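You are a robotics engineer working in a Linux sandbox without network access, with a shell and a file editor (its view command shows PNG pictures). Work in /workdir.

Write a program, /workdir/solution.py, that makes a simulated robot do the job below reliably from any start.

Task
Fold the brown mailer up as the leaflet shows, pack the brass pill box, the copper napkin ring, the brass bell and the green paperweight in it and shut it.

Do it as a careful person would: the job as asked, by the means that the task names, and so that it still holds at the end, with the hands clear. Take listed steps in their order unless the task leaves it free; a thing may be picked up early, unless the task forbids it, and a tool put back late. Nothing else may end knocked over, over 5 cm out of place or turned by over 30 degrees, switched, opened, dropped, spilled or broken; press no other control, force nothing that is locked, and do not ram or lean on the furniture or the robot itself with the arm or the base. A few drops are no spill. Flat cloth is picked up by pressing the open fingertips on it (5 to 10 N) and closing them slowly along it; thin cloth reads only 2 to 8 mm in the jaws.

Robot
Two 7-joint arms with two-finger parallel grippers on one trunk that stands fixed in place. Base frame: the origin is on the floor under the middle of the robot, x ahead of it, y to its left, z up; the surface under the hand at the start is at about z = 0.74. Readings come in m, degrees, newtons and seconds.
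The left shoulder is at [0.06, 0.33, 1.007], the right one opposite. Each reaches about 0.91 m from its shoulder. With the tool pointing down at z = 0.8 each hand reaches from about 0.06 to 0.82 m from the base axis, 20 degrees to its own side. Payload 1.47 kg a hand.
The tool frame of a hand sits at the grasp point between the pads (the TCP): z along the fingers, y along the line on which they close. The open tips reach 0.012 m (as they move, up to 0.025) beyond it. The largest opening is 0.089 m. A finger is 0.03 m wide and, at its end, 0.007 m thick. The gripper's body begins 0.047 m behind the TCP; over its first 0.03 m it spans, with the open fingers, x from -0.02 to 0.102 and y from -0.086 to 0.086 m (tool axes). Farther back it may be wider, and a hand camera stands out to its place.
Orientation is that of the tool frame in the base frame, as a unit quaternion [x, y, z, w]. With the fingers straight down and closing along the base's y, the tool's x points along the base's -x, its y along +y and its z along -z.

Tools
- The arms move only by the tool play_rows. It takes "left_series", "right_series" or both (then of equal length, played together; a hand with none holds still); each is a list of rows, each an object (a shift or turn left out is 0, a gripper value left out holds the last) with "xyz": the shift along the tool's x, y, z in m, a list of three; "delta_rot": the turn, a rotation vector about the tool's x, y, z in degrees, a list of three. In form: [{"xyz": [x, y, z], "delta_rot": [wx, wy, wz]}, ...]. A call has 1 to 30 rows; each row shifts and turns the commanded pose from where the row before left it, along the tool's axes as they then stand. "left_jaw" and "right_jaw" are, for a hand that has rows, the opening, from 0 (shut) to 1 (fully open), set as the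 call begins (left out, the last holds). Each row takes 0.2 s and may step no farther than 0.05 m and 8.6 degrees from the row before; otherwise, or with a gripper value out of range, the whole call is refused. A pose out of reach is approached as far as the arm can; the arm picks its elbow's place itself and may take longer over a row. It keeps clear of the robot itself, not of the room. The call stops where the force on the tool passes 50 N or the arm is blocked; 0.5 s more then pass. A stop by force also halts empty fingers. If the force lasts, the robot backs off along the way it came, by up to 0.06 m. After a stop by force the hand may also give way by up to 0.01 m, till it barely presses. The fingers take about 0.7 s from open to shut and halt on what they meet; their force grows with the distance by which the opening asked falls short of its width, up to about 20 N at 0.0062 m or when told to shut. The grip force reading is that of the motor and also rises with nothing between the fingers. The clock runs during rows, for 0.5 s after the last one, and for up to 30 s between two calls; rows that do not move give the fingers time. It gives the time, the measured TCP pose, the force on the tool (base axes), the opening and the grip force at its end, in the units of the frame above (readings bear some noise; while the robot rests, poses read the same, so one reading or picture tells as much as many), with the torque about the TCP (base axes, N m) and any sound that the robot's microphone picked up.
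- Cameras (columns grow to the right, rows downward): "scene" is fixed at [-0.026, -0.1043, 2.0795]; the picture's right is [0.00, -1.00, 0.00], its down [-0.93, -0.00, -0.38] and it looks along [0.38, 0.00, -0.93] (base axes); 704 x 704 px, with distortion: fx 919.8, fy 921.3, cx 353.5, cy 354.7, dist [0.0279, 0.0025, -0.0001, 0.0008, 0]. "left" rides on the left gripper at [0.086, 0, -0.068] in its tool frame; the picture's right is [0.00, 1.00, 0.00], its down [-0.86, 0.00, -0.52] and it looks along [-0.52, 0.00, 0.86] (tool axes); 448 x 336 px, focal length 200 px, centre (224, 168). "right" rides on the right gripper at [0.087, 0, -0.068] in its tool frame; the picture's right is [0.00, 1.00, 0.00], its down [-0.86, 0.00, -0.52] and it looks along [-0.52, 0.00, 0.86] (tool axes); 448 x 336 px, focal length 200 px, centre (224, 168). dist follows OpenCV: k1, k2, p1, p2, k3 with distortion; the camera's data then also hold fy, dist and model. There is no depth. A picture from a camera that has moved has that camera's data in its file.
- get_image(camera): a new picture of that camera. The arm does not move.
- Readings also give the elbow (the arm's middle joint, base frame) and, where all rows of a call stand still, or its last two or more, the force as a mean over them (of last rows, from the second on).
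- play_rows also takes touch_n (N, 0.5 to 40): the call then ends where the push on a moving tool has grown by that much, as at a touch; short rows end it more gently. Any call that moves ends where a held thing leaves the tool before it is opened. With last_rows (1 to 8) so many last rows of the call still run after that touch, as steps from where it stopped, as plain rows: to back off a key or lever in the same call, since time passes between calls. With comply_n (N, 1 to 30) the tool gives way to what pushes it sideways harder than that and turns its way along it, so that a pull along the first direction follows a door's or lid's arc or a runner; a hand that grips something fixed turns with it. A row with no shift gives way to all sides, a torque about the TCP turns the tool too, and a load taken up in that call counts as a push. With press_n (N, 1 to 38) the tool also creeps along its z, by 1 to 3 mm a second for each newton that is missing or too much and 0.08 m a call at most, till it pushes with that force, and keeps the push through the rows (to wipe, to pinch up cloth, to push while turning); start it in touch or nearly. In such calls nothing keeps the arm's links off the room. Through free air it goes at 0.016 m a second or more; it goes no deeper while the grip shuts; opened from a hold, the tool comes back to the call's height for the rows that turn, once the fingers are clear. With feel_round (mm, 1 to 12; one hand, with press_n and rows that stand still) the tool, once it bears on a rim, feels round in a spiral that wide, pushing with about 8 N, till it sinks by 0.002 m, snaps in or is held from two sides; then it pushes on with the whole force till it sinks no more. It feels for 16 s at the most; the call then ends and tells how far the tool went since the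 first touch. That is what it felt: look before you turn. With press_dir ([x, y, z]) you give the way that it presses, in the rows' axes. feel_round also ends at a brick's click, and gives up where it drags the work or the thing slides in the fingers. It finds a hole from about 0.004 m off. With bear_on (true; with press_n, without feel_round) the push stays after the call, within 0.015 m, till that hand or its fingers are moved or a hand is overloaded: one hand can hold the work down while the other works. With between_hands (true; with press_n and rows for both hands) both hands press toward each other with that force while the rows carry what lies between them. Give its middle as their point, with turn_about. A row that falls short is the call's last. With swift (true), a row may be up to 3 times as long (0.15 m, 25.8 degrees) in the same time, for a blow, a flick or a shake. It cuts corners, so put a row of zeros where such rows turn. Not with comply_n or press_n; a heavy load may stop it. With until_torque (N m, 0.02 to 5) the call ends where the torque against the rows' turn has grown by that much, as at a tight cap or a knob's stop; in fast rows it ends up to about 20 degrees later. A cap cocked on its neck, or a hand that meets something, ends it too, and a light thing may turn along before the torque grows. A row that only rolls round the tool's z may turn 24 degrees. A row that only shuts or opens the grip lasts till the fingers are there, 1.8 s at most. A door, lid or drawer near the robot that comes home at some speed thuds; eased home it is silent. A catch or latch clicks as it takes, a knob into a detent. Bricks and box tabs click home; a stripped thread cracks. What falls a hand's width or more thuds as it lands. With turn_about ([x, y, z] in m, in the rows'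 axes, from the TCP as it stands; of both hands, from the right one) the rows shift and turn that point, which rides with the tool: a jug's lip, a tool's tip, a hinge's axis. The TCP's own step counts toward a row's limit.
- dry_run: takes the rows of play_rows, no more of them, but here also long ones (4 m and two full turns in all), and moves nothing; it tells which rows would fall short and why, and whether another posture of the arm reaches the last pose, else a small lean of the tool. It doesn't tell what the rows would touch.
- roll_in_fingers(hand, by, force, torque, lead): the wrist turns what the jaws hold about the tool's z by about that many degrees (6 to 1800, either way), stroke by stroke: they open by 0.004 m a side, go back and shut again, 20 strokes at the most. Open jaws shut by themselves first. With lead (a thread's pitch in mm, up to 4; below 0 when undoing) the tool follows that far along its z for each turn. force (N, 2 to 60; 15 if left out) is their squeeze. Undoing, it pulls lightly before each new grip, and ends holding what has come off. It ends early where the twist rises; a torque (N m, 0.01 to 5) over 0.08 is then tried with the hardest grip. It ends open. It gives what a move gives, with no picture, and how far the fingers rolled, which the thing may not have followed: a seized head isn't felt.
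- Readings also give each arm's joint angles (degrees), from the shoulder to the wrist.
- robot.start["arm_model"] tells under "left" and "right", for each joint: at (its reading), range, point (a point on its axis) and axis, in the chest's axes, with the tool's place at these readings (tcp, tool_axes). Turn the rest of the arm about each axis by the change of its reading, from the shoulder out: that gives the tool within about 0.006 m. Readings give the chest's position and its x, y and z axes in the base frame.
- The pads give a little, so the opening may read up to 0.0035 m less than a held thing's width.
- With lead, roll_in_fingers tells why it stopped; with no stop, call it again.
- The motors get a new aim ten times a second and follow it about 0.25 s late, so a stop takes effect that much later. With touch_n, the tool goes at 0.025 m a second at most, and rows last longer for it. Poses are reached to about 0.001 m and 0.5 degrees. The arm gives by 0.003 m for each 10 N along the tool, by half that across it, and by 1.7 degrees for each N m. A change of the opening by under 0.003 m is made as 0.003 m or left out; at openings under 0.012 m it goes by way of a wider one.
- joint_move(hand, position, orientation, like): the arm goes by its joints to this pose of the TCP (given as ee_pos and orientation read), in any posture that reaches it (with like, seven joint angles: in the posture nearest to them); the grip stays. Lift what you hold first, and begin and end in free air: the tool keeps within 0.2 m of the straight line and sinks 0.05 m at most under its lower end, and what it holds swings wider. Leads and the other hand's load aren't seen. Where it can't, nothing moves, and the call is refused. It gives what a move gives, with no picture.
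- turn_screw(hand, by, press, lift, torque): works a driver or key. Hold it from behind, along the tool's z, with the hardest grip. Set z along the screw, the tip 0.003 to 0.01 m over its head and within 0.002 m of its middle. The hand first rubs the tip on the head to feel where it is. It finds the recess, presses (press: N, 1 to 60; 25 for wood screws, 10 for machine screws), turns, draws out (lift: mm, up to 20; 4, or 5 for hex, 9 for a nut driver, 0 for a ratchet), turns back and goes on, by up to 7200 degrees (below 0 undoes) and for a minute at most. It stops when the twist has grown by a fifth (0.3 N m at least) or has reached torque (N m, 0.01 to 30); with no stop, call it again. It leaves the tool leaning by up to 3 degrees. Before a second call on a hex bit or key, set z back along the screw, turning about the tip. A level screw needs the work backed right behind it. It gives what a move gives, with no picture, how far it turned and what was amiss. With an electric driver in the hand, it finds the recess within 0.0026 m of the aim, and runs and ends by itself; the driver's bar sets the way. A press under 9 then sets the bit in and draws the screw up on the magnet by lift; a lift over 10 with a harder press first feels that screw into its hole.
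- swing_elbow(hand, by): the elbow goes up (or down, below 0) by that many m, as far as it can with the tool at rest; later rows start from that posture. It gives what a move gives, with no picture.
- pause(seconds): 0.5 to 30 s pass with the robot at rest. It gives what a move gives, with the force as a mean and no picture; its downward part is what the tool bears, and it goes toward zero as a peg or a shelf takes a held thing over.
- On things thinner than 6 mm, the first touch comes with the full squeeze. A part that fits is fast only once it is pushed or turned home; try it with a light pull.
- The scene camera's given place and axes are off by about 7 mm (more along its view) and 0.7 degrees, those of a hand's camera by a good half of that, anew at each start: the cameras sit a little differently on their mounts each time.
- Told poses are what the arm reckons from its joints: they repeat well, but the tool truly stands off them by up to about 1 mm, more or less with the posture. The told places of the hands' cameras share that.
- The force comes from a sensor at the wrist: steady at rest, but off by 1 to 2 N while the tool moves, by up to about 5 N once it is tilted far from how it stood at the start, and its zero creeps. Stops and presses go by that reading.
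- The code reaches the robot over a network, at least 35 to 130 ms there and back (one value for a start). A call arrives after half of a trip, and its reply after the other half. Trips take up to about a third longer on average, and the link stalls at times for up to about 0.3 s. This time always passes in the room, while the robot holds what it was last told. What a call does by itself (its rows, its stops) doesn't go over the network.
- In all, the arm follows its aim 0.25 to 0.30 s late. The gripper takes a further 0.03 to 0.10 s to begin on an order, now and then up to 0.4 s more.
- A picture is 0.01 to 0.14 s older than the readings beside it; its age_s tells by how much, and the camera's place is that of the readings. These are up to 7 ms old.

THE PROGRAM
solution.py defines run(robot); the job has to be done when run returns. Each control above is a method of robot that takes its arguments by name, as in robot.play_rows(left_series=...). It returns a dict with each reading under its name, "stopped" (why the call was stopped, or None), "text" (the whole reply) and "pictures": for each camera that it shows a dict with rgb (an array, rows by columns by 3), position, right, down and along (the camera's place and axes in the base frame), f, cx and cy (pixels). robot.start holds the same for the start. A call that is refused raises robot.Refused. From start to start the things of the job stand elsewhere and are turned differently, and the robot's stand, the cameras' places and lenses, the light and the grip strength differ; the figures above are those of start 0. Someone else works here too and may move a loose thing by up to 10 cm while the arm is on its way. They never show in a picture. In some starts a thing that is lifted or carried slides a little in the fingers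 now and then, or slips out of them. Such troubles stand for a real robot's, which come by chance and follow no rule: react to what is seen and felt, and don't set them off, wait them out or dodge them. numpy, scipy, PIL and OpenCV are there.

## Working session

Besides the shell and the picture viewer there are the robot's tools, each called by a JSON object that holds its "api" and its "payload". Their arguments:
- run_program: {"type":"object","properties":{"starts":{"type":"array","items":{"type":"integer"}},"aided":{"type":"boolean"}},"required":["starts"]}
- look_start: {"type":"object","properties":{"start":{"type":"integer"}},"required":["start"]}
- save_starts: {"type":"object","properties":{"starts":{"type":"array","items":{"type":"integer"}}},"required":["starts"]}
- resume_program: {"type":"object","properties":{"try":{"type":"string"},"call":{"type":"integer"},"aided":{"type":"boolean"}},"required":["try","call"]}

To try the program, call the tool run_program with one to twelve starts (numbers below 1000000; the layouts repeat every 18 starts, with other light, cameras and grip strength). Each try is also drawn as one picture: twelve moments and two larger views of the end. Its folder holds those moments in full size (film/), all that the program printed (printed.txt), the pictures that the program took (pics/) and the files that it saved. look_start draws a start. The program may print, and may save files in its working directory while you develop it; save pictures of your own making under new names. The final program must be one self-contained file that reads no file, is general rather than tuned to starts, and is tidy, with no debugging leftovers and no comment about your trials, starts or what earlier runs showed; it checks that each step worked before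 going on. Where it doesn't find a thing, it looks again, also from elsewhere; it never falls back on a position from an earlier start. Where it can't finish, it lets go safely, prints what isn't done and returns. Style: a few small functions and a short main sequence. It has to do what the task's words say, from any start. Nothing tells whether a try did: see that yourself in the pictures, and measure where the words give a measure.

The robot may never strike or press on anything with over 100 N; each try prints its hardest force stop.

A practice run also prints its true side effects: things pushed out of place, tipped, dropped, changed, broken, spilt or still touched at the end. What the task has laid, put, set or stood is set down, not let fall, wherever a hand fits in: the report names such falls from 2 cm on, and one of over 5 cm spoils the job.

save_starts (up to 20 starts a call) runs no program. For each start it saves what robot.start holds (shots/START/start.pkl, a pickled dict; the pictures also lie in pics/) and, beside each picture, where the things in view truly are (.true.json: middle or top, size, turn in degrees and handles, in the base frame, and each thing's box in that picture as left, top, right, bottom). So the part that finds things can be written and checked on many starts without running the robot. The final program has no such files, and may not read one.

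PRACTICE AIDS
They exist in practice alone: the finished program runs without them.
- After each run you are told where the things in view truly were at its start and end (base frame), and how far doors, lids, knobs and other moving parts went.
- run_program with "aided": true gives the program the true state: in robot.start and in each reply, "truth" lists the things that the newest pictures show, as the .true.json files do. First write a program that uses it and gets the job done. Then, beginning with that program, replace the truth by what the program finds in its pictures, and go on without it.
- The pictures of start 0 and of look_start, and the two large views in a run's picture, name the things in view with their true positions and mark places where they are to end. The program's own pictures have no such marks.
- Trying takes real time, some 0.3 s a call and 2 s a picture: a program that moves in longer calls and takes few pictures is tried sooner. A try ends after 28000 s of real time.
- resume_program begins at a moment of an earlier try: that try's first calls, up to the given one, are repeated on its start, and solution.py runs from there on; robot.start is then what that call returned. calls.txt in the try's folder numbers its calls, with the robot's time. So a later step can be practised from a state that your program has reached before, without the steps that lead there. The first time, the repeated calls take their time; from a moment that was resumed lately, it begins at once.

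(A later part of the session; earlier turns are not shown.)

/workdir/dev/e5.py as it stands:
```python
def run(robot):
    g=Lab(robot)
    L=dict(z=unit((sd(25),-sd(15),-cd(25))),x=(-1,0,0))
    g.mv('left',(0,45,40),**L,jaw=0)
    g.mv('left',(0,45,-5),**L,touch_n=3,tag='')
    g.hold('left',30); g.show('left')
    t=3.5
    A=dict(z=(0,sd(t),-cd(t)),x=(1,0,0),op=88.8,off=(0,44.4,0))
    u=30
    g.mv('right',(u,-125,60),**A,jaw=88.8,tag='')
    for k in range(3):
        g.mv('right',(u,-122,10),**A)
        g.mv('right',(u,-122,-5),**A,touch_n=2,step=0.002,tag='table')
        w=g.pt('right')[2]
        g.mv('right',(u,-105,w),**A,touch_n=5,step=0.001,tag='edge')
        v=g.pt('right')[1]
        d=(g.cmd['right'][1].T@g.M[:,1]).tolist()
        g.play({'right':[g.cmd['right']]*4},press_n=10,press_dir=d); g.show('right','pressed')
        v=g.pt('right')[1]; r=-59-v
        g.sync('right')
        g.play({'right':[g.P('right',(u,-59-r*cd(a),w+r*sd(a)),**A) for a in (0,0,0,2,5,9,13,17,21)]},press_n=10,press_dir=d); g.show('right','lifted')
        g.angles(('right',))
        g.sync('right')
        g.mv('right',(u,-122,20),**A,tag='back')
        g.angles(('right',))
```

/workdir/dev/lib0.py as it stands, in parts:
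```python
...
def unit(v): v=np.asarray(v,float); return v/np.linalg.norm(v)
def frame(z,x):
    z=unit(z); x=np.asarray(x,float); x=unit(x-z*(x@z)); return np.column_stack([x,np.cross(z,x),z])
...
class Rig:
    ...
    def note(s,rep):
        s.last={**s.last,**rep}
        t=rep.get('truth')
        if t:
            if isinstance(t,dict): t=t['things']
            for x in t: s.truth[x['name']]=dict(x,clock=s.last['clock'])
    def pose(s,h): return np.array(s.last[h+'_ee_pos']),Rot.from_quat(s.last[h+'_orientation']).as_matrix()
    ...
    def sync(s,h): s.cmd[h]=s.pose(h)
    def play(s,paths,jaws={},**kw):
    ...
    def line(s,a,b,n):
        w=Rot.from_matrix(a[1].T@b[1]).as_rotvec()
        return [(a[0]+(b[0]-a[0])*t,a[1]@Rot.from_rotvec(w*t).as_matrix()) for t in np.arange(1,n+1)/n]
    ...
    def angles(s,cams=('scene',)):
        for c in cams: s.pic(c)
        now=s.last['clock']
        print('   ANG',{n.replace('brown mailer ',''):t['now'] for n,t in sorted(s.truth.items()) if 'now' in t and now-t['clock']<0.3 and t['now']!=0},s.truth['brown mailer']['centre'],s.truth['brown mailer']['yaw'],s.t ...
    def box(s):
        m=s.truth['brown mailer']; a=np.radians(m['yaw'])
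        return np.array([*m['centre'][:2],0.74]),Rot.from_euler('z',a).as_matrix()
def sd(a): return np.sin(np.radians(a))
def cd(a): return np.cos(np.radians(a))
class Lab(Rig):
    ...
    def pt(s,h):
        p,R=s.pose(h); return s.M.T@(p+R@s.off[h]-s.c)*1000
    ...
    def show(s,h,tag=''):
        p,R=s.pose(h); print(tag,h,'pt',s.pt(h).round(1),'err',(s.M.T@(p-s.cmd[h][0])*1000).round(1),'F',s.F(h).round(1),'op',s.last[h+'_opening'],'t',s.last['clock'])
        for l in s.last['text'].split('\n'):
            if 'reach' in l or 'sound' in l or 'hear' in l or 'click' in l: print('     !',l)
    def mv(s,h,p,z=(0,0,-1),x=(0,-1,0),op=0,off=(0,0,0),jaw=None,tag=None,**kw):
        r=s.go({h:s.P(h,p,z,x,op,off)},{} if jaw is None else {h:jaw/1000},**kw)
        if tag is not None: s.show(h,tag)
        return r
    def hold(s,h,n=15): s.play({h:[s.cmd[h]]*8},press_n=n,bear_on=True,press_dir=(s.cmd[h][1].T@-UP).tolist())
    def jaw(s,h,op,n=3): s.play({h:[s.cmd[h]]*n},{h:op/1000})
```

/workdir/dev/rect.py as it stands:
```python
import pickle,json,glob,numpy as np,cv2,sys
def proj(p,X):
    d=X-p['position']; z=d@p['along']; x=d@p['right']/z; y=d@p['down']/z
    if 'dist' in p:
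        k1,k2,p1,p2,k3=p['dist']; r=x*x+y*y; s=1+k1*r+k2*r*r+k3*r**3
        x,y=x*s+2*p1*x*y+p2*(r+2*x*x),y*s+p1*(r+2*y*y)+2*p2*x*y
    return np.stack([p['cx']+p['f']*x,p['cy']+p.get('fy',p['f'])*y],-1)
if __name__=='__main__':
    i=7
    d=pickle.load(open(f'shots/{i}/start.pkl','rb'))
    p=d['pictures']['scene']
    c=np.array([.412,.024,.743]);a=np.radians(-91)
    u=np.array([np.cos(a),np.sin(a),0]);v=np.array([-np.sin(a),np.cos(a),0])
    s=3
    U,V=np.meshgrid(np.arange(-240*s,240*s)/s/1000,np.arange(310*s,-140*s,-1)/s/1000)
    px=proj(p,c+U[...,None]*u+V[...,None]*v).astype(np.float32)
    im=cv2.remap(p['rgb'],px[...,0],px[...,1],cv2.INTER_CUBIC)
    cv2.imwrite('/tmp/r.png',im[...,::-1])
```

```bash
cd /workdir; cat > dev/kin.py <<'E'
class Arm:
    def __init__(s,model,chest):
        s.at=np.radians(model['at']); s.lim=np.radians(model['range'])
        s.pts=np.array(model['point'])+chest; s.axes=np.array(model['axis'])
        s.tcp=np.array(model['tcp'])+chest; s.R=np.array(model['tool_axes']).T
        s.K=[np.cross(np.eye(3),a) for a in s.axes]
    def fk(s,q):
        R=np.eye(3); t=np.zeros(3); P=[]; A=[]
        for p,a,K,d in zip(s.pts,s.axes,s.K,q-s.at):
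            P.append(R@p+t); A.append(R@a)
            R=R@(np.eye(3)+np.sin(d)*K+(1-np.cos(d))*K@K); t=P[-1]-R@p
        return R@s.tcp+t,R@s.R,np.array(P),np.array(A)
    def ik(s,pose,q,pref,W=np.array([.3,.3,1,.1,.3,.1,.05]),n=60):
        q=q.copy()
        for i in range(n):
            p,R,P,A=s.fk(q)
            e=np.r_[pose[0]-p,0.3*Rot.from_matrix(pose[1]@R.T).as_rotvec()]
            J=np.vstack([np.cross(A,p-P).T,0.3*A.T])
            Ji=J.T@np.linalg.inv(J@J.T+1e-5*np.eye(6))
            m=np.radians(30)
            gq=W*(pref-q)+4*(np.maximum(s.lim[:,0]+m-q,0)-np.maximum(q-s.lim[:,1]+m,0))
            d=Ji@e+(0.3 if i<n-6 else 0)*(gq-Ji@J@gq)
            q=np.clip(q+d*min(1,0.4/np.abs(d).max()),s.lim[:,0],s.lim[:,1])
        return q,np.linalg.norm(e)
    def best(s,pose,side):
        az=np.arctan2(pose[0][1]-s.pts[0][1],pose[0][0]-s.pts[0][0])*s.axes[0][2]
        pref=np.array([az+.35,-.2,-.35,2,0,1.2,0]); out=[]
        for j7 in(-2.2,0,2.2):
            q0=pref.copy(); q0[6]=j7
            q,e=s.ik(pose,q0,pref)
            margin=np.degrees(np.minimum(q-s.lim[:,0],s.lim[:,1]-q).min())
            if e<1e-3: out.append((min(margin,30)-10*abs(q[2]-pref[2]),q))
        return max(out,key=lambda o:o[0])[1] if out else None
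E
python3 - <<'E'
import pickle
exec(open('dev/lib0.py').read()); exec(open('dev/kin.py').read())
d=pickle.load(open('shots/7/start.pkl','rb'))
A={h:Arm(d['arm_model'][h],np.array(d['chest position'])) for h in('left','right')}
print(A['left'].fk(np.radians([137.3, -44.1, -99.7, 132.2, -56.5, 55.5, -106.3]))[:3])
print(A['right'].fk(np.radians([148.7, -91.2, -55.7, 111.5, -77.4, 122.4, -87.3]))[:3])
for h,s in(('left',1),('right',-1)):
  for x in[(-1,0,0),(0,-s,0),(1,0,0),(0,s,0)]:
    for z in [(0,0,-1),(0,-s,-1.01),(1,0,-1.01),(-1,0,-1.01)]:
        t=time.time();q=A[h].best((np.array([.43,.05*s,.77]),frame(z,x)),s)
        print(h,x,z,None if q is None else (np.degrees(q).round(),A[h].fk(q)[2][3]),round(time.time()-t,3))
E
```

```text
(array([0.4127, 0.084 , 0.8043]), array([[-0.9999,  0.0161, -0.0015],
       [ 0.0161,  0.9999,  0.0032],
       [ 0.0016,  0.0031, -1.    ]]), array([[0.06  , 0.3298, 1.0069],
       [0.06  , 0.3298, 1.0069],
       [0.2098, 0.4681, 1.2173],
       [0.2496, 0.4343, 1.2112],
       [0.3929, 0.1565, 1.0514],
       [0.3929, 0.1565, 1.0514],
       [0.4129, 0.0835, 0.9541]]))
(array([ 0.4493, -0.1008,  0.9798]), array([[-0.9869,  0.1612,  0.0017],
       [ 0.1612,  0.9869, -0.005 ],
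       [-0.0025, -0.0046, -1.    ]]), array([[ 0.06  , -0.3302,  1.0069],
       [ 0.06  , -0.3302,  1.0069],
       [ 0.3103, -0.4823,  1.0008],
       [ 0.3333, -0.4457,  1.0304],
       [ 0.4402, -0.1751,  1.227 ],
       [ 0.4402, -0.1751,  1.227 ],
       [ 0.449 , -0.1001,  1.1296]]))
left (-1, 0, 0) (0, 0, -1) (array([  49.,   19.,  -12.,  130.,    7.,   32., -148.]), array([0.1619, 0.2282, 1.2674])) 0.036
left (-1, 0, 0) (0, -1, -1.01) (array([ 43.,  20., -19., 136.,  90.,  45., 126.]), array([0.1784, 0.2422, 1.2655])) 0.035
left (-1, 0, 0) (1, 0, -1.01) (array([  62.,   17.,  -18.,  140., -109.,   27.,  -30.]), array([0.1371, 0.2188, 1.2721])) 0.035
left (-1, 0, 0) (-1, 0, -1.01) (array([  25.,   47.,    3.,   86.,   17.,   89., -159.]), array([0.2843, 0.221 , 1.1694])) 0.035
left (0, -1, 0) (0, 0, -1) (array([ 54.,  19., -17., 130.,  10.,  32., -60.]), array([0.1566, 0.2212, 1.2666])) 0.035
left (0, -1, 0) (0, -1, -1.01) (array([  43.,   20.,  -19.,  136.,   90.,   45., -144.]), array([0.1784, 0.2421, 1.2655])) 0.036
left (0, -1, 0) (1, 0, -1.01) (array([  62.,   17.,  -17.,  140., -109.,   27.,   60.]), array([0.1376, 0.2193, 1.2722])) 0.036
left (0, -1, 0) (-1, 0, -1.01) (array([ 38.,  48., -14.,  85.,  27.,  92., -76.]), array([0.2661, 0.1852, 1.1656])) 0.036
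left (1, 0, 0) (0, 0, -1) (array([ 56.,  20., -18., 130.,  11.,  32.,  29.]), array([0.1551, 0.2193, 1.2664])) 0.036
left (1, 0, 0) (0, -1, -1.01) (array([ 43.,  20., -19., 136.,  90.,  45., -54.]), array([0.1784, 0.2421, 1.2655])) 0.036
left (1, 0, 0) (1, 0, -1.01) (array([ 83.,  35., -19., 141.,  69., -32.,  -2.]), array([0.1013, 0.1252, 1.2191])) 0.037
left (1, 0, 0) (-1, 0, -1.01) (array([ 39.,  48., -16.,  85.,  28.,  92.,  14.]), array([0.2649, 0.1828, 1.165 ])) 0.036
left (0, 1, 0) (0, 0, -1) (array([ 57.,  20., -20., 130.,  12.,  32., 118.]), array([0.1535, 0.2173, 1.2661])) 0.039
left (0, 1, 0) (0, -1, -1.01) (array([ 43.,  20., -19., 136.,  90.,  45.,  36.]), array([0.1784, 0.2422, 1.2655])) 0.038
left (0, 1, 0) (1, 0, -1.01) (array([  62.,   17.,  -18.,  140., -109.,   27., -120.]), array([0.1366, 0.2183, 1.272 ])) 0.037
left (0, 1, 0) (-1, 0, -1.01) (array([ 40.,  48., -17.,  85.,  29.,  93., 103.]), array([0.2636, 0.1804, 1.1645])) 0.037
right (-1, 0, 0) (0, 0, -1) (array([  49.,   19.,  -12.,  130.,    7.,   32., -148.]), array([ 0.162 , -0.2284,  1.2674])) 0.039
right (-1, 0, 0) (0, 1, -1.01) (array([ 43.,  20., -19., 136.,  90.,  45., 126.]), array([ 0.1784, -0.2425,  1.2655])) 0.041
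right (-1, 0, 0) (1, 0, -1.01) (array([  62.,   17.,  -18.,  140., -109.,   27.,  -30.]), array([ 0.1371, -0.219 ,  1.272 ])) 0.037
right (-1, 0, 0) (-1, 0, -1.01) (array([  25.,   47.,    3.,   86.,   17.,   89., -159.]), array([ 0.2844, -0.2212,  1.1693])) 0.04
right (0, 1, 0) (0, 0, -1) (array([ 54.,  19., -17., 130.,  10.,  32., -60.]), array([ 0.1566, -0.2215,  1.2666])) 0.038
right (0, 1, 0) (0, 1, -1.01) (array([  43.,   20.,  -19.,  136.,   90.,   45., -144.]), array([ 0.1784, -0.2424,  1.2655])) 0.038
right (0, 1, 0) (1, 0, -1.01) (array([  62.,   17.,  -17.,  140., -109.,   27.,   60.]), array([ 0.1375, -0.2195,  1.2721])) 0.035
right (0, 1, 0) (-1, 0, -1.01) (array([ 38.,  48., -14.,  85.,  27.,  92., -76.]), array([ 0.2662, -0.1855,  1.1655])) 0.034
right (1, 0, 0) (0, 0, -1) (array([ 56.,  20., -18., 130.,  11.,  32.,  29.]), array([ 0.1551, -0.2196,  1.2663])) 0.033
right (1, 0, 0) (0, 1, -1.01) (array([ 43.,  20., -19., 136.,  90.,  45., -54.]), array([ 0.1784, -0.2424,  1.2655])) 0.034
right (1, 0, 0) (1, 0, -1.01) (array([ 83.,  35., -19., 141.,  69., -32.,  -2.]), array([ 0.1013, -0.1255,  1.219 ])) 0.034
right (1, 0, 0) (-1, 0, -1.01) (array([ 39.,  48., -16.,  85.,  28.,  92.,  14.]), array([ 0.2649, -0.1831,  1.1649])) 0.035
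right (0, -1, 0) (0, 0, -1) (array([ 57.,  20., -20., 130.,  12.,  32., 118.]), array([ 0.1535, -0.2176,  1.266 ])) 0.035
right (0, -1, 0) (0, 1, -1.01) (array([ 43.,  20., -19., 136.,  90.,  45.,  36.]), array([ 0.1784, -0.2424,  1.2655])) 0.035
right (0, -1, 0) (1, 0, -1.01) (array([  62.,   17.,  -18.,  140., -109.,   27., -120.]), array([ 0.1366, -0.2185,  1.272 ])) 0.035
right (0, -1, 0) (-1, 0, -1.01) (array([ 40.,  48., -17.,  85.,  29.,  93., 103.]), array([ 0.2636, -0.1807,  1.1643])) 0.034
```

```bash
cd /workdir; cat >> dev/lib0.py <<'E'
    def jm(s,h,p,z=(0,0,-1),x=(0,-1,0),op=0,off=(0,0,0),jaw=None,tag=None):
        pose=s.P(h,p,z,x,op,off)
        arm=Arm(s.r.start['arm_model'][h],np.array(s.r.start['chest position']))
        q=arm.best(pose,0)
        rep=s.r.joint_move(hand=h,position=pose[0].tolist(),orientation=Rot.from_matrix(pose[1]).as_quat().tolist(),like=np.degrees(q).tolist())
        s.note(rep); s.cmd[h]=pose
        print('jm',h,np.degrees(q).round(),rep[h+'_joint angles'],rep['stopped'] or '')
        if rep['stopped']: s.sync(h)
        if jaw is not None: s.jaw(h,jaw)
        if tag is not None: s.show(h,tag)
E
sed -i "s/g.mv('left',(0,45,40)/g.jm('left',(0,45,80)/; s/g.mv('right',(u,-125,60)/g.jm('right',(u,-125,80)/" dev/e5.py
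cat dev/lib0.py dev/kin.py dev/e5.py > solution.py
```

```text
(no output)
```

{"api": "run_program", "payload": {"starts": [7], "aided": true}}

```text
start 7: the program ran to its end; ended at 53 s after 30 calls; force stops 0; side effects: order box is still touched; picture: runs/007_start7/film.png
truly, at the start (base frame, m): brown mailer middle [0.412, 0.024, 0.741], turned -91.0 degrees; brass pill box middle [0.402, 0.344, 0.751], turned -30.0 degrees; brown mailer inside top [0.416, 0.024, 0.743], turned -91.0 degrees; copper napkin ring middle [0.633, 0.324, 0.753], turned 86.0 degrees; brass bell middle [0.414, -0.265, 0.756], turned -72.0 degrees; green paperweight middle [0.666, -0.212, 0.749], turned 12.0 degrees; brown mailer right inner wall middle [0.408, -0.162, 0.741], turned to 0.0 degrees (shut 90.0, open 0.0); brown mailer right wall top middle [0.409, -0.131, 0.741], turned to 0.0 degrees (shut 90.0, open 0.0); brown mailer right outer wall middle [0.41, -0.098, 0.741], turned to -0.0 degrees (shut 90.0, open 0.0); brown mailer right back ear middle [0.496, -0.093, 0.741], turned to 0.0 degrees (shut 90.0, open 0.0); brown mailer right front ear middle [0.323, -0.09, 0.741], turned to -0.0 degrees (shut 90.0, open 0.0); brown mailer right lid wing middle [0.586, -0.082, 0.741], turned to 0.0 degrees (shut 90.0, open 0.0); brown mailer back wall middle [0.5, 0.023, 0.741], turned to -0.0 degrees (shut 90.0, open 0.0); brown mailer front wall middle [0.324, 0.026, 0.741], turned to 0.0 degrees (shut 90.0, open 0.0); brown mailer left inner wall middle [0.415, 0.211, 0.741], turned to 0.0 degrees (shut 90.0, open 0.0); brown mailer lid middle [0.586, 0.021, 0.741], turned to -0.0 degrees (shut 90.0, open 0.0)
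truly, at the end (base frame, m): brown mailer middle [0.422, 0.022, 0.741], turned -89.0 degrees; brass pill box middle [0.402, 0.344, 0.751], turned -30.0 degrees; brown mailer inside top [0.426, 0.022, 0.743], turned -89.0 degrees; copper napkin ring middle [0.633, 0.324, 0.753], turned 86.0 degrees; brass bell middle [0.414, -0.265, 0.756], turned -72.0 degrees; green paperweight middle [0.666, -0.212, 0.749], turned 12.0 degrees; brown mailer front wall middle [0.334, 0.021, 0.742], turned to 0.2 degrees (shut 90.0, open 0.0); brown mailer back wall middle [0.51, 0.024, 0.741], turned to 0.0 degrees (shut 90.0, open 0.0); brown mailer right front ear middle [0.337, -0.095, 0.742], turned to -0.0 degrees (shut 90.0, open 0.0); brown mailer left back ear middle [0.507, 0.14, 0.742], turned to 0.1 degrees (shut 90.0, open 0.0); brown mailer left outer wall middle [0.42, 0.145, 0.742], turned to 0.1 degrees (shut 90.0, open 0.0); brown mailer lid middle [0.596, 0.025, 0.741], turned to -0.0 degrees (shut 90.0, open 0.0); brown mailer right back ear middle [0.51, -0.092, 0.742], turned to 0.0 degrees (shut 90.0, open 0.0); brown mailer right outer wall middle [0.424, -0.1, 0.742], turned to 0.0 degrees (shut 90.0, open 0.0); brown mailer left front ear middle [0.333, 0.137, 0.742], turned to -0.0 degrees (shut 90.0, open 0.0); brown mailer left wall top middle [0.419, 0.177, 0.742], turned to -0.0 degrees (shut 90.0, open 0.0)
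truly, parts that move: brown mailer right inner wall turns from 90 (shut) to 0 (open) degrees: 0 at the start, 0 to 0 on the way, 0 at the end; brown mailer right wall top turns from 90 (shut) to 0 (open) degrees: 0 at the start, 0 to 0 on the way, -0 at the end; brown mailer right outer wall turns from 90 (shut) to 0 (open) degrees: -0 at the start, -0 to 0.1 on the way, 0 at the end; brown mailer right back ear turns from 90 (shut) to 0 (open) degrees: 0 at the start, 0 to 0 on the way, 0 at the end; brown mailer right front ear turns from 90 (shut) to 0 (open) degrees: -0 at the start, -0 to -0 on the way, -0 at the end; brown mailer right lid wing turns from 90 (shut) to 0 (open) degrees: 0 at the start, 0 to 0 on the way, 0 at the end; brown mailer back wall turns from 90 (shut) to 0 (open) degrees: -0 at the start, -0 to 1 on the way, 0 at the end; brown mailer front wall turns from 90 (shut) to 0 (open) degrees: 0 at the start, 0 to 13.6 on the way, 0.2 at the end
jm left [ 44.  20. -19. 117.  43.  57.  90.] [44.1, 19.9, -19.9, 116.5, 43.1, 57.6, 89.6] 
 left pt [ 0.7 44.6  9.8] err [0. 0. 0.] F [-0.2 -0.   1.3] op 0.0 t 11.0
 left pt [ 0.8 45.5  8.3] err [-0.   1.  -1.5] F [ -4.9 -10.5  30.4] op 0.0 t 13.2
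jm right [ 71.   2. -20. 139.  -3.  37. 145.] [67.7, 2.2, -16.5, 139.2, -3.2, 36.6, 144.7] 
 right pt [  30.3 -125.7   80.9] err [ 0.1 -0.7  0.8] F [ 0.1  0.5 -0.1] op 0.0888 t 20.7
table right pt [  30.  -121.8    0.1] err [0. 0. 0.] F [-0.   0.4  0.5] op 0.0888 t 23.8
edge right pt [  30.2 -114.     0.5] err [0. 0. 0.] F [ 0.3 -0.2 -0.1] op 0.0888 t 26.9
pressed right pt [  29.4 -104.4    2.6] err [-0.9  9.8  1.7] F [-0.2 -2.7  4.4] op 0.0888 t 28.3
lifted right pt [ 30.9 -81.   14. ] err [ 1.1 20.2 -1.8] F [0.2 0.3 0.3] op 0.0888 t 30.7
   ANG {} [0.415, 0.024, 0.741] -91.0 0
back right pt [  30.  -122.1   19.7] err [-0.1 -0.2 -0.1] F [-0.1  0.1  0.4] op 0.0888 t 31.7
   ANG {} [0.415, 0.024, 0.741] -91.0 0
table right pt [  29.5 -122.6   -0. ] err [0. 0. 0.] F [0.1 0.4 0.4] op 0.0888 t 34.6
edge right pt [  29.6 -113.     0.3] err [0. 0. 0.] F [0.2 0.2 0.3] op 0.0888 t 37.9
pressed right pt [  30.5 -110.2    0. ] err [ 0.4  2.9 -0.8] F [ 1.6 -7.9  3.8] op 0.0892 t 39.3
lifted right pt [  31.5 -105.6   16. ] err [ 1.4  1.2 -2.2] F [ 2.4 -8.9 -1.6] op 0.0892 t 41.7
   ANG {'back wall': 1.0, 'front wall': 12.7, 'left back ear': 0.1, 'left outer wall': 0.1, 'right outer wall': 0.1} [0.419, 0.023, 0.743] -90.0 1
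back right pt [  27.9 -115.7   22.3] err [-1.3  6.1  2.9] F [0.1 0.  0.5] op 0.0888 t 42.5
   ANG {'front wall': 0.1, 'left back ear': 0.1, 'left outer wall': 0.1, 'right outer wall': 0.1} [0.419, 0.023, 0.741] -90.0 0
table right pt [  27.4 -115.4    0.5] err [0. 0. 0.] F [0.3 0.4 0.1] op 0.0888 t 45.5
edge right pt [  28.8 -109.2    0.3] err [0. 0. 0.] F [-0.2  0.1  0.4] op 0.0888 t 47.9
pressed right pt [  29.5 -106.3    0. ] err [ 0.1  3.1 -0.8] F [ 0.4 -9.1  2.9] op 0.0892 t 49.2
lifted right pt [  31.  -102.9   15.8] err [ 0.9  0.2 -1.6] F [ 0.6 -9.  -1.3] op 0.0892 t 51.6
   ANG {'back wall': 0.5, 'front wall': 13.6, 'left back ear': 0.1, 'left outer wall': 0.1} [0.422, 0.022, 0.742] -89.0 1
back right pt [  28.8 -115.5   21.8] err [-0.7  6.3  2.4] F [0.4 0.3 0.4] op 0.0888 t 52.5
   ANG {'front wall': 0.2, 'left back ear': 0.1, 'left outer wall': 0.1} [0.422, 0.022, 0.741] -89.0 0
```

```bash
cd /workdir; cat > dev/e6.py <<'E'
def run(robot):
    g=Lab(robot)
    L=dict(z=unit((sd(30),0,-cd(30))),x=(0,1,0))
    g.jm('left',(-10,25,80),**L,jaw=0)
    g.mv('left',(-10,25,-5),**L,touch_n=3,tag='')
    g.hold('left',35); g.show('left')
    t=3.5
    A=dict(z=unit((-0.0,sd(t),-cd(t))),x=(1,0,0),op=88.8,off=(0,44.4,0))
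    u=45
    g.jm('right',(u,-125,80),**A,jaw=88.8,tag='')
    g.mv('right',(u,-122,10),**A)
    g.mv('right',(u,-122,-5),**A,touch_n=2,step=0.002,tag='table')
    w=g.pt('right')[2]-1.5
    g.mv('right',(u,-122,w),**A,tag='')
    g.mv('right',(u,-106,w),**A,step=0.003,tag='edge')
    r=47
    for a0,a1 in((0,10),(10,20),(20,30),(30,40),(40,50),(50,60)):
        g.play({'right':[g.P('right',(u,-59-r*cd(a),w+1+r*sd(a)),**A) for a in np.linspace(a0,a1,4)[1:]]}); g.show('right',a1)
        g.angles(('right',))
    g.mv('right',(u,-122,70),**A,tag='back')
    g.angles(('right',))
    robot.pause(seconds=10)
    g.angles(('right',))
    B=dict(z=unit((0,sd(20),-cd(20))),x=(1,0,0),op=0,off=(0,-6,0))
    g.mv('right',(u,-140,50),**B,jaw=0)
    print(g.last['text'])
E
cat dev/lib0.py dev/kin.py dev/e6.py > solution.py
```

```text
(no output)
```

{"api": "run_program", "payload": {"starts": [7], "aided": true}}

```text
start 7: the program ran to its end; ended at 47 s after 27 calls; force stops 0; side effects: order box is still touched; picture: runs/008_start7/film.png
truly, at the start (base frame, m): brown mailer middle [0.412, 0.024, 0.741], turned -91.0 degrees; brass pill box middle [0.402, 0.344, 0.751], turned -30.0 degrees; brown mailer inside top [0.416, 0.024, 0.743], turned -91.0 degrees; copper napkin ring middle [0.633, 0.324, 0.753], turned 86.0 degrees; brass bell middle [0.414, -0.265, 0.756], turned -72.0 degrees; green paperweight middle [0.666, -0.212, 0.749], turned 12.0 degrees; brown mailer right inner wall middle [0.408, -0.162, 0.741], turned to 0.0 degrees (shut 90.0, open 0.0); brown mailer right wall top middle [0.409, -0.131, 0.741], turned to 0.0 degrees (shut 90.0, open 0.0); brown mailer right outer wall middle [0.41, -0.098, 0.741], turned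 to -0.0 degrees (shut 90.0, open 0.0); brown mailer right back ear middle [0.496, -0.093, 0.741], turned to 0.0 degrees (shut 90.0, open 0.0); brown mailer right front ear middle [0.323, -0.09, 0.741], turned to -0.0 degrees (shut 90.0, open 0.0); brown mailer right lid wing middle [0.586, -0.082, 0.741], turned to 0.0 degrees (shut 90.0, open 0.0); brown mailer back wall middle [0.5, 0.023, 0.741], turned to -0.0 degrees (shut 90.0, open 0.0); brown mailer front wall middle [0.324, 0.026, 0.741], turned to 0.0 degrees (shut 90.0, open 0.0); brown mailer left inner wall middle [0.415, 0.211, 0.741], turned to 0.0 degrees (shut 90.0, open 0.0); brown mailer lid middle [0.586, 0.021, 0.741], turned to -0.0 degrees (shut 90.0, open 0.0)
truly, at the end (base frame, m): brown mailer middle [0.418, 0.022, 0.741], turned -90.0 degrees; brass pill box middle [0.402, 0.344, 0.751], turned -30.0 degrees; brown mailer inside top [0.422, 0.022, 0.743], turned -90.0 degrees; copper napkin ring middle [0.633, 0.324, 0.753], turned 86.0 degrees; brass bell middle [0.414, -0.265, 0.756], turned -72.0 degrees; green paperweight middle [0.666, -0.212, 0.749], turned 12.0 degrees; brown mailer back wall middle [0.506, 0.022, 0.741], turned to 0.0 degrees (shut 90.0, open 0.0); brown mailer left outer wall middle [0.419, 0.145, 0.742], turned to 0.1 degrees (shut 90.0, open 0.0); brown mailer front wall middle [0.331, 0.022, 0.742], turned to 0.0 degrees (shut 90.0, open 0.0); brown mailer left back ear middle [0.505, 0.138, 0.742], turned to 0.1 degrees (shut 90.0, open 0.0); brown mailer right front ear middle [0.331, -0.094, 0.742], turned to 0.0 degrees (shut 90.0, open 0.0); brown mailer left wall top middle [0.419, 0.177, 0.742], turned to -0.0 degrees (shut 90.0, open 0.0); brown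 mailer left front ear middle [0.332, 0.138, 0.742], turned to 0.0 degrees (shut 90.0, open 0.0); brown mailer right outer wall middle [0.418, -0.1, 0.742], turned to 0.0 degrees (shut 90.0, open 0.0); brown mailer lid middle [0.593, 0.022, 0.741], turned to -0.0 degrees (shut 90.0, open 0.0); brown mailer right back ear middle [0.505, -0.094, 0.742], turned to 0.0 degrees (shut 90.0, open 0.0)
truly, parts that move: brown mailer right inner wall turns from 90 (shut) to 0 (open) degrees: 0 at the start, 0 to 0 on the way, 0 at the end; brown mailer right wall top turns from 90 (shut) to 0 (open) degrees: 0 at the start, 0 to 0 on the way, -0 at the end; brown mailer right outer wall turns from 90 (shut) to 0 (open) degrees: -0 at the start, -0 to 0.1 on the way, 0 at the end; brown mailer right back ear turns from 90 (shut) to 0 (open) degrees: 0 at the start, 0 to 0 on the way, 0 at the end; brown mailer right front ear turns from 90 (shut) to 0 (open) degrees: -0 at the start, -0 to -0 on the way, 0 at the end; brown mailer right lid wing turns from 90 (shut) to 0 (open) degrees: 0 at the start, 0 to 0 on the way, 0 at the end; brown mailer back wall turns from 90 (shut) to 0 (open) degrees: -0 at the start, -0 to -0 on the way, 0 at the end; brown mailer front wall turns from 90 (shut) to 0 (open) degrees: 0 at the start, 0 to 5.2 on the way, 0 at the end
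 
 right pt [  45.2 -125.7   80.5] err [ 0.1 -0.7  0.6] F [ 0.4 -0.2  0.4] op 0.0888 t 19.2
table right pt [  44.8 -121.9    0.2] err [0. 0. 0.] F [-0.1  0.3  0.3] op 0.0888 t 22.2
 right pt [  44.6 -122.2   -0.1] err [-0.4 -0.2  1.2] F [-1.   0.5  2.9] op 0.0888 t 23.0
edge right pt [  45.9 -111.3   -0.1] err [ 0.7 -5.1  0.6] F [ 1.3 -7.4  5.4] op 0.0892 t 24.8
10 right pt [  47.1 -108.6    5.5] err [ 1.7 -3.3 -2.4] F [ 1.1 -5.  -0.9] op 0.0888 t 25.9
   ANG {'front wall': 5.2, 'left back ear': 0.1, 'left outer wall': 0.1} [0.418, 0.022, 0.741] -90.0 0
20 right pt [  45.5 -103.2   14.9] err [ 0.4 -0.  -0.8] F [ 0.  -0.3  0. ] op 0.0888 t 27.2
   ANG {'left back ear': 0.1, 'left outer wall': 0.1} [0.418, 0.022, 0.741] -90.0 0
30 right pt [ 45.6 -99.7  22.6] err [ 0.6  0.  -0.6] F [ 0.4 -0.2 -0.1] op 0.0888 t 28.4
   ANG {'left back ear': 0.1, 'left outer wall': 0.1} [0.418, 0.022, 0.741] -90.0 0
40 right pt [ 45.1 -94.9  29.8] err [ 0.1  0.1 -0.1] F [0.3 0.2 0.2] op 0.0888 t 29.8
   ANG {'left back ear': 0.1, 'left outer wall': 0.1} [0.418, 0.022, 0.741] -90.0 0
50 right pt [ 44.9 -89.3  34.7] err [-0.1 -0.1 -1. ] F [0.2 0.3 0.2] op 0.0888 t 31.0
   ANG {'left back ear': 0.1, 'left outer wall': 0.1} [0.418, 0.022, 0.741] -90.0 0
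60 right pt [ 45.6 -82.7  39.7] err [ 0.6 -0.2 -0.7] F [0.1 0.6 0.4] op 0.0888 t 32.2
   ANG {'left back ear': 0.1, 'left outer wall': 0.1} [0.418, 0.022, 0.741] -90.0 0
back right pt [  45.3 -121.9   69.4] err [ 0.3  0.1 -0.5] F [-0.1  0.1  0. ] op 0.0888 t 34.1
   ANG {'left back ear': 0.1, 'left outer wall': 0.1} [0.418, 0.022, 0.741] -90.0 0
   ANG {'left back ear': 0.1, 'left outer wall': 0.1} [0.418, 0.022, 0.741] -90.0 0
clock: 47.3
left_ee_pos: [0.4423, 0.0449, 0.7642]
left_orientation: [0.964, -0.009, 0.001, 0.267]
left_ft_force: [-5.3, 5.5, 33.5]
left_still pressing with: 35
left_torque: [-0.22, 0.26, -0.09]
left_opening: 0.0
left_grip_force: 22.0
left_joint angles: [45.8, 20.3, -15.2, 132.7, 74.6, 32.4, -35.8]
left_elbow: [0.1742, 0.2332, 1.264]
right_ee_pos: [0.258, -0.018, 0.8101]
right_orientation: [-0.69, 0.702, -0.126, 0.123]
right_ft_force: [0.2, -0.3, 0.4]
right_torque: [0.04, 0.04, 0.02]
right_opening: 0.0
right_grip_force: 18.9
right_joint angles: [-10.1, -20.4, 79.4, 156.8, 2.5, 20.3, 158.6]
right_elbow: [-0.0229, -0.2629, 1.285]
right joints allow a turn about the tool's z of: [60.0, -360.0]
chest position: [-0.0005, 0.0001, 1.0071]
chest axes: [[1.0, 0.0, 0.0005], [0.0, 1.0, -0.0001], [-0.0005, 0.0001, 1.0]]
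```

```bash
cd /workdir; cat > dev/top.py <<'E'
import sys; sys.path.insert(0,'dev')
from rect import *
ims=[]
for i in range(18):
    d=pickle.load(open(f'shots/{i}/start.pkl','rb')); p=d['pictures']['scene']
    Y,X=np.meshgrid(np.arange(0.75,-0.75,-.0045),np.arange(1.1,0.05,-.0045))
    px=proj(p,np.stack([X,Y,X*0+.74],-1)).astype(np.float32)
    im=cv2.remap(p['rgb'],px[...,0],px[...,1],cv2.INTER_AREA).copy()
    for x in(.2,.3,.4,.7,.8): r=int((1.1-x)/.0045); cv2.line(im,(0,r),(400,r),(255,255,0) if x==.3 else (255,0,0),1)
    cv2.line(im,(167,0),(167,300),(255,0,0),1)
    cv2.putText(im,str(i),(5,20),0,.6,(255,255,0),2); ims.append(im)
    print(i,p['position'],round(p['f']),d['left_ee_pos'],d['right_ee_pos'],d['chest position'])
cv2.imwrite('/tmp/a.png',np.vstack([np.hstack(ims[k:k+6]) for k in(0,6,12)])[...,::-1])
E
python3 dev/top.py
```

```text
0 [-0.026  -0.1043  2.0795] 920 [0.4476, 0.1171, 1.0508] [0.4584, -0.2288, 0.9958] [0.0, -0.0001, 1.0068]
1 [ 0.3338 -0.2047  1.7187] 686 [0.4436, 0.1325, 1.0318] [0.4299, -0.1716, 1.0221] [-0.0, 0.0, 1.0068]
2 [0.3897 0.1492 1.8513] 554 [0.5607, 0.3336, 1.0176] [0.4272, -0.178, 1.0572] [0.0001, 0.0, 1.007]
3 [ 0.3185 -0.3471  1.7811] 679 [0.4531, 0.0937, 1.0019] [0.4329, -0.2706, 1.0168] [0.0, 0.0, 1.007]
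4 [0.1499 0.096  1.8414] 752 [0.4414, 0.1394, 1.0313] [0.4324, -0.1661, 1.0355] [-0.0001, -0.0, 1.0069]
5 [ 0.1193 -0.7378  1.5142] 757 [0.4289, 0.1742, 1.0481] [0.5026, -0.2314, 0.9941] [0.0001, -0.0001, 1.0069]
6 [ 0.2934 -0.2031  1.7445] 590 [0.4366, 0.1549, 1.0411] [0.5578, -0.3351, 1.0221] [0.0001, -0.0001, 1.007]
7 [0.2443 0.0592 1.799 ] 788 [0.5607, 0.3243, 1.0257] [0.4361, -0.1555, 0.9946] [-0.0, -0.0002, 1.0069]
8 [-0.1304 -1.5831  1.7701] 931 [0.4661, 0.1779, 0.9761] [0.4169, -0.2007, 1.0331] [0.0, 0.0001, 1.0069]
9 [ 0.3261 -0.6863  1.5695] 671 [0.4227, 0.1878, 1.0588] [0.4412, -0.1404, 1.0278] [-0.0001, 0.0001, 1.0071]
10 [ 0.1632 -0.17    2.1776] 722 [0.3721, 0.2749, 1.0811] [0.4563, -0.0752, 1.0126] [-0.0001, -0.0, 1.007]
11 [ 0.2115 -0.4325  1.7404] 615 [0.435, 0.1597, 1.0117] [0.4182, -0.1985, 1.0189] [0.0002, -0.0001, 1.0069]
12 [ 0.1371 -0.1291  2.1649] 861 [0.4631, 0.2623, 0.9978] [0.5054, -0.0899, 1.0493] [0.0, -0.0001, 1.007]
13 [ 0.3132 -0.1377  1.8492] 466 [0.4348, 0.1591, 1.0697] [0.3728, -0.1211, 1.0687] [0.0001, -0.0002, 1.007]
14 [ 0.2847 -0.1299  1.8635] 481 [0.4365, 0.153, 1.0281] [0.4321, -0.1657, 1.0758] [-0.0001, 0.0001, 1.0068]
15 [0.2199 0.1603 1.7899] 553 [0.4584, 0.2743, 1.0265] [0.4432, -0.1323, 1.0305] [-0.0001, -0.0, 1.0071]
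16 [ 0.4495 -0.1866  1.8149] 637 [0.3691, 0.1309, 1.0762] [0.4172, -0.2005, 1.0626] [0.0001, 0.0, 1.0069]
17 [ 0.2824 -0.1495  1.8069] 554 [0.4812, 0.2146, 0.9874] [0.4123, -0.21, 1.0506] [0.0001, 0.0001, 1.007]
```

View /tmp/a.png

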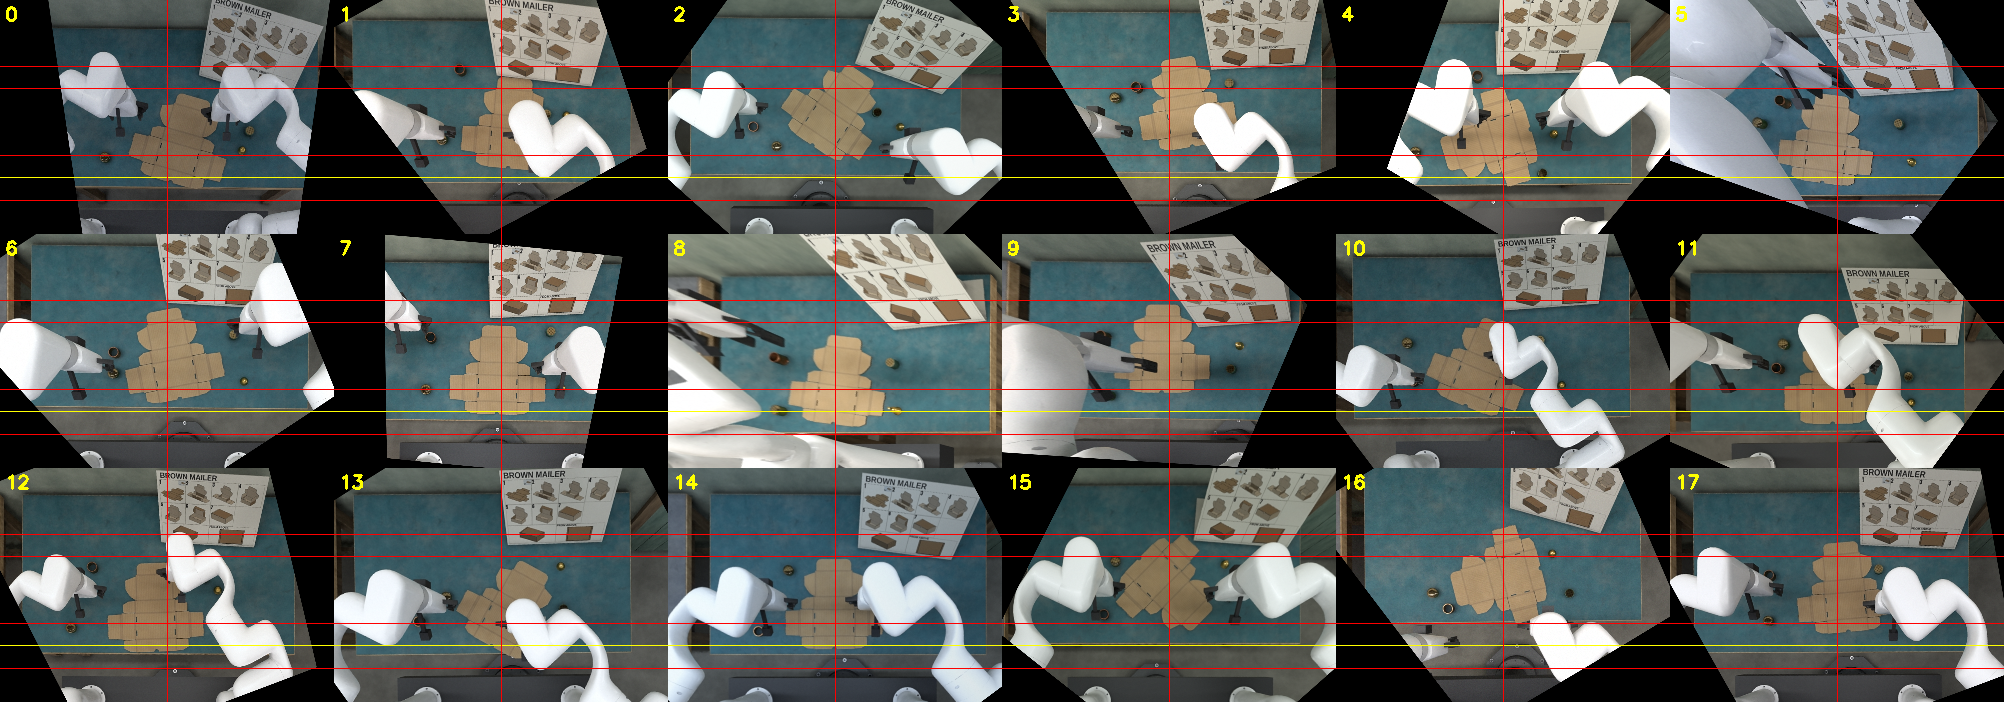

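```bash
cd /workdir; cat > dev/e7.py <<'E'
def run(robot):
    g=Lab(robot)
    L=dict(z=(0,0,-1),x=(0,1,0),op=88.8)
    g.jm('left',(0,25,80),**L,jaw=88.8)
    g.mv('left',(0,25,-5),**L,touch_n=3,tag='')
    g.c=np.array([0.375,0,0.74]); g.M=Rot.from_euler('z',-90,degrees=True).as_matrix()
    g.play({'left':[g.cmd['left']]*4},press_n=5)
    w=g.pt('left')[2]; g.sync('left')
    g.mv('left',(0,25,w),**L,press_n=5,step=0.01,tag='dragged')
    g.sync('left')
    g.mv('left',(0,25,50),**L,jaw=0,tag='')
    g.angles(('left',))
    g.c,g.M=g.box()
    L=dict(z=unit((sd(30),0,-cd(30))),x=(0,1,0))
    g.mv('left',(-40,25,30),**L)
    g.mv('left',(-40,25,-5),**L,touch_n=3,tag='')
    g.hold('left',30); g.show('left')
    B=dict(z=unit((-sd(30),0,-cd(30))),x=(1,0,0),op=0,off=(0,-6,0))
    u=50
    g.jm('right',(u,-135,80),**B,jaw=0,tag='')
    B=dict(z=unit((-sd(25),sd(35),-cd(40))),x=(1,0,0),op=0,off=(0,-6,0))
    g.mv('right',(u,-135,30),**B,tag='')
    g.mv('right',(u,-125,-15),**B,tag='')
    g.mv('right',(u,-105,-15),**B,tag='')
    print(g.last['text'])
    def arc(a):
        t=max(0,35-a*0.6)
        return g.P('right',(u,-59-45*cd(a),45*sd(a)),z=unit((-sd(25),sd(t),-cd(t))),x=(1,0,0),off=(0,-6,0))
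    a0=-15
    for a1 in(15,30,-10,45,60,0,90,20,120,40,150,60):
        g.play({'right':[arc(a) for a in np.linspace(a0,a1,2+abs(a1-a0)//8)[1:]]}); g.show('right',a1); a0=a1
        g.angles(('right',))
    robot.pause(seconds=20)
    g.angles(('right','scene'))
E
cat dev/lib0.py dev/kin.py dev/e7.py > solution.py
```

```text
(no output)
```

{"api": "run_program", "payload": {"starts": [6], "aided": true}}

```text
start 6: the program ran to its end; ended at 81 s after 42 calls; force stops 0; side effects: order box is still touched; picture: runs/009_start6/film.png
truly, at the start (base frame, m): brown mailer middle [0.47, -0.044, 0.741], turned -79.0 degrees; brass pill box middle [0.466, 0.224, 0.751], turned -125.0 degrees; brown mailer inside top [0.474, -0.043, 0.743], turned -79.0 degrees; copper napkin ring middle [0.555, 0.22, 0.753], turned -91.0 degrees; brass bell middle [0.437, -0.351, 0.756], turned 24.0 degrees; green paperweight middle [0.639, -0.302, 0.749], turned 136.0 degrees; brown mailer left inner wall middle [0.433, 0.139, 0.741], turned to 0.0 degrees (shut 90.0, open 0.0); brown mailer left wall top middle [0.44, 0.108, 0.741], turned to 0.0 degrees (shut 90.0, open 0.0); brown mailer right inner wall middle [0.507, -0.227, 0.741], turned to 0.0 degrees (shut 90.0, open 0.0); brown mailer left outer wall middle [0.446, 0.076, 0.741], turned to -0.0 degrees (shut 90.0, open 0.0); brown mailer right wall top middle [0.501, -0.196, 0.741], turned to 0.0 degrees (shut 90.0, open 0.0); brown mailer left back ear middle [0.532, 0.087, 0.741], turned to 0.0 degrees (shut 90.0, open 0.0); brown mailer left front ear middle [0.362, 0.053, 0.741], turned to -0.0 degrees (shut 90.0, open 0.0); brown mailer right outer wall middle [0.494, -0.164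, 0.741], turned to -0.0 degrees (shut 90.0, open 0.0); brown mailer right back ear middle [0.578, -0.141, 0.741], turned to 0.0 degrees (shut 90.0, open 0.0); brown mailer right front ear middle [0.408, -0.175, 0.741], turned to -0.0 degrees (shut 90.0, open 0.0)
truly, at the end (base frame, m): brown mailer middle [0.408, -0.024, 0.741], turned -85.0 degrees; brown mailer inside top [0.412, -0.024, 0.743], turned -85.0 degrees; copper napkin ring middle [0.555, 0.22, 0.753], turned -91.0 degrees; brass bell middle [0.437, -0.351, 0.756], turned 24.0 degrees; green paperweight middle [0.639, -0.302, 0.749], turned 136.0 degrees; brown mailer left outer wall middle [0.396, 0.098, 0.742], turned to 0.0 degrees (shut 90.0, open 0.0); brown mailer back wall middle [0.495, -0.016, 0.742], turned to 0.0 degrees (shut 90.0, open 0.0); brown mailer left back ear middle [0.483, 0.099, 0.742], turned to 0.0 degrees (shut 90.0, open 0.0); brown mailer left wall top middle [0.393, 0.13, 0.742], turned to -0.0 degrees (shut 90.0, open 0.0); brown mailer front wall middle [0.32, -0.032, 0.742], turned to 0.0 degrees (shut 90.0, open 0.0); brown mailer right front ear middle [0.332, -0.148, 0.742], turned to 0.0 degrees (shut 90.0, open 0.0); brown mailer left front ear middle [0.311, 0.083, 0.742], turned to 0.0 degrees (shut 90.0, open 0.0); brown mailer left inner wall middle [0.39, 0.162, 0.742], turned to -0.0 degrees (shut 90.0, open 0.0); brown mailer right outer wall middle [0.419, -0.146, 0.742], turned to 0.0 degrees (shut 90.0, open 0.0); brown mailer left lid wing middle [0.573, 0.095, 0.742], turned to 0.0 degrees (shut 90.0, open 0.0); brown mailer lid middle [0.581, -0.008, 0.742], turned to -0.0 degrees (shut 90.0, open 0.0)
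truly, parts that move: brown mailer left inner wall turns from 90 (shut) to 0 (open) degrees: 0 at the start, 0 to 0 on the way, -0 at the end; brown mailer left wall top turns from 90 (shut) to 0 (open) degrees: 0 at the start, 0 to 0 on the way, -0 at the end; brown mailer right inner wall turns from 90 (shut) to 0 (open) degrees: 0 at the start, 0 to 0 on the way, 0 at the end; brown mailer left outer wall turns from 90 (shut) to 0 (open) degrees: -0 at the start, -0 to -0 on the way, 0 at the end; brown mailer right wall top turns from 90 (shut) to 0 (open) degrees: 0 at the start, 0 to 0 on the way, 0 at the end; brown mailer left back ear turns from 90 (shut) to 0 (open) degrees: 0 at the start, 0 to 0 on the way, 0 at the end; brown mailer left front ear turns from 90 (shut) to 0 (open) degrees: -0 at the start, -0 to -0 on the way, 0 at the end; brown mailer right outer wall turns from 90 (shut) to 0 (open) degrees: -0 at the start, -0 to -0 on the way, 0 at the end
t by 0.02 m and 0.0 degrees)
 right pt [  50.1 -114.3   31.5] err [ 0.3 -8.4 47.5] F [-0.4 -0.8  0.5] op 0.0 t 31.5
clock: 31.5
left_ee_pos: [0.4252, 0.0318, 0.765]
left_orientation: [0.963, 0.038, 0.011, 0.265]
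left_ft_force: [-9.6, 6.0, 31.5]
left_still pressing with: 30
left_torque: [-0.05, 0.15, -0.06]
left_opening: 0.0
left_grip_force: 21.7
left_joint angles: [32.0, 18.0, 4.0, 135.7, 76.7, 22.4, -31.6]
left_elbow: [0.1771, 0.253, 1.269]
right_ee_pos: [0.2793, -0.0943, 0.7866]
right_orientation: [0.729, -0.59, 0.038, -0.344]
right_ft_force: [-0.8, 0.3, 0.5]
right_torque: [-0.12, -0.04, -0.08]
right_opening: 0.0
right_grip_force: 22.0
right_joint angles: [-9.3, -18.7, 69.6, 165.0, 166.2, 17.9, -21.9]
right_elbow: [-0.0081, -0.269, 1.29]
right joints allow a turn about the tool's z of: [210.0, -20.0]
chest position: [-0.0007, 0.0001, 1.007]
chest axes: [[1.0, 0.0, 0.0007], [0.0, 1.0, -0.0001], [-0.0007, 0.0001, 1.0]]
15 right pt [  49.8 -110.9   56.8] err [ 0.  -7.3 46. ] F [-0.3 -0.1  0.1] op 0.0 t 33.0
   ANG {} [0.407, -0.024, 0.741] -85.0 0
30 right pt [  49.9 -105.1   67.6] err [ 0.1 -5.8 45.7] F [-0.1 -0.2 -0.1] op 0.0 t 34.1
   ANG {} [0.407, -0.024, 0.741] -85.0 0
-10 right pt [  49.8 -112.6   37.3] err [ 0.1 -8.4 46.2] F [-0.5 -0.4  0.3] op 0.0 t 35.9
   ANG {} [0.407, -0.024, 0.741] -85.0 0
45 right pt [ 50.1 -97.7  76.2] err [ 0.4 -5.5 44.8] F [0.  0.  0.4] op 0.0 t 38.1
   ANG {} [0.407, -0.024, 0.741] -85.0 0
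60 right pt [ 49.6 -88.4  83.1] err [-0.1 -5.3 44.4] F [0.8 0.7 0.7] op 0.0 t 39.2
   ANG {} [0.407, -0.024, 0.741] -85.0 0
0 right pt [  49.3 -112.6   46.2] err [-0.5 -7.6 47.2] F [ 0.1 -1.   0.3] op 0.0 t 41.5
   ANG {} [0.407, -0.024, 0.741] -85.0 0
90 right pt [ 50.4 -64.9  87.2] err [ 0.5 -4.5 42.5] F [0.1 0.6 0.4] op 0.0 t 44.8
   ANG {} [0.407, -0.024, 0.741] -85.0 0
20 right pt [  50.1 -108.9   61. ] err [ 0.3 -6.4 46.4] F [-0.2 -0.8  0.3] op 0.0 t 47.5
   ANG {} [0.407, -0.024, 0.741] -85.0 0
120 right pt [ 49.4 -43.2  79.9] err [-0.4 -5.2 41.2] F [-0.3  0.3  0.2] op 0.0 t 51.0
   ANG {} [0.407, -0.024, 0.741] -85.0 0
40 right pt [  49.9 -100.8   73.1] err [ 0.1 -6.  44.7] F [0.  0.4 0.2] op 0.0 t 53.8
   ANG {} [0.407, -0.024, 0.741] -85.0 0
150 right pt [ 50.  -27.7  63. ] err [ 0.3 -6.3 40.7] F [0.2 0.6 0.1] op 0.0 t 57.2
   ANG {} [0.407, -0.024, 0.741] -85.0 0
60 right pt [ 50.  -88.9  83. ] err [ 0.4 -6.  44.2] F [0.4 0.3 0.5] op 0.0 t 60.2
   ANG {} [0.407, -0.024, 0.741] -85.0 0
   ANG {} [0.408, -0.024, 0.741] -85.0 0
```

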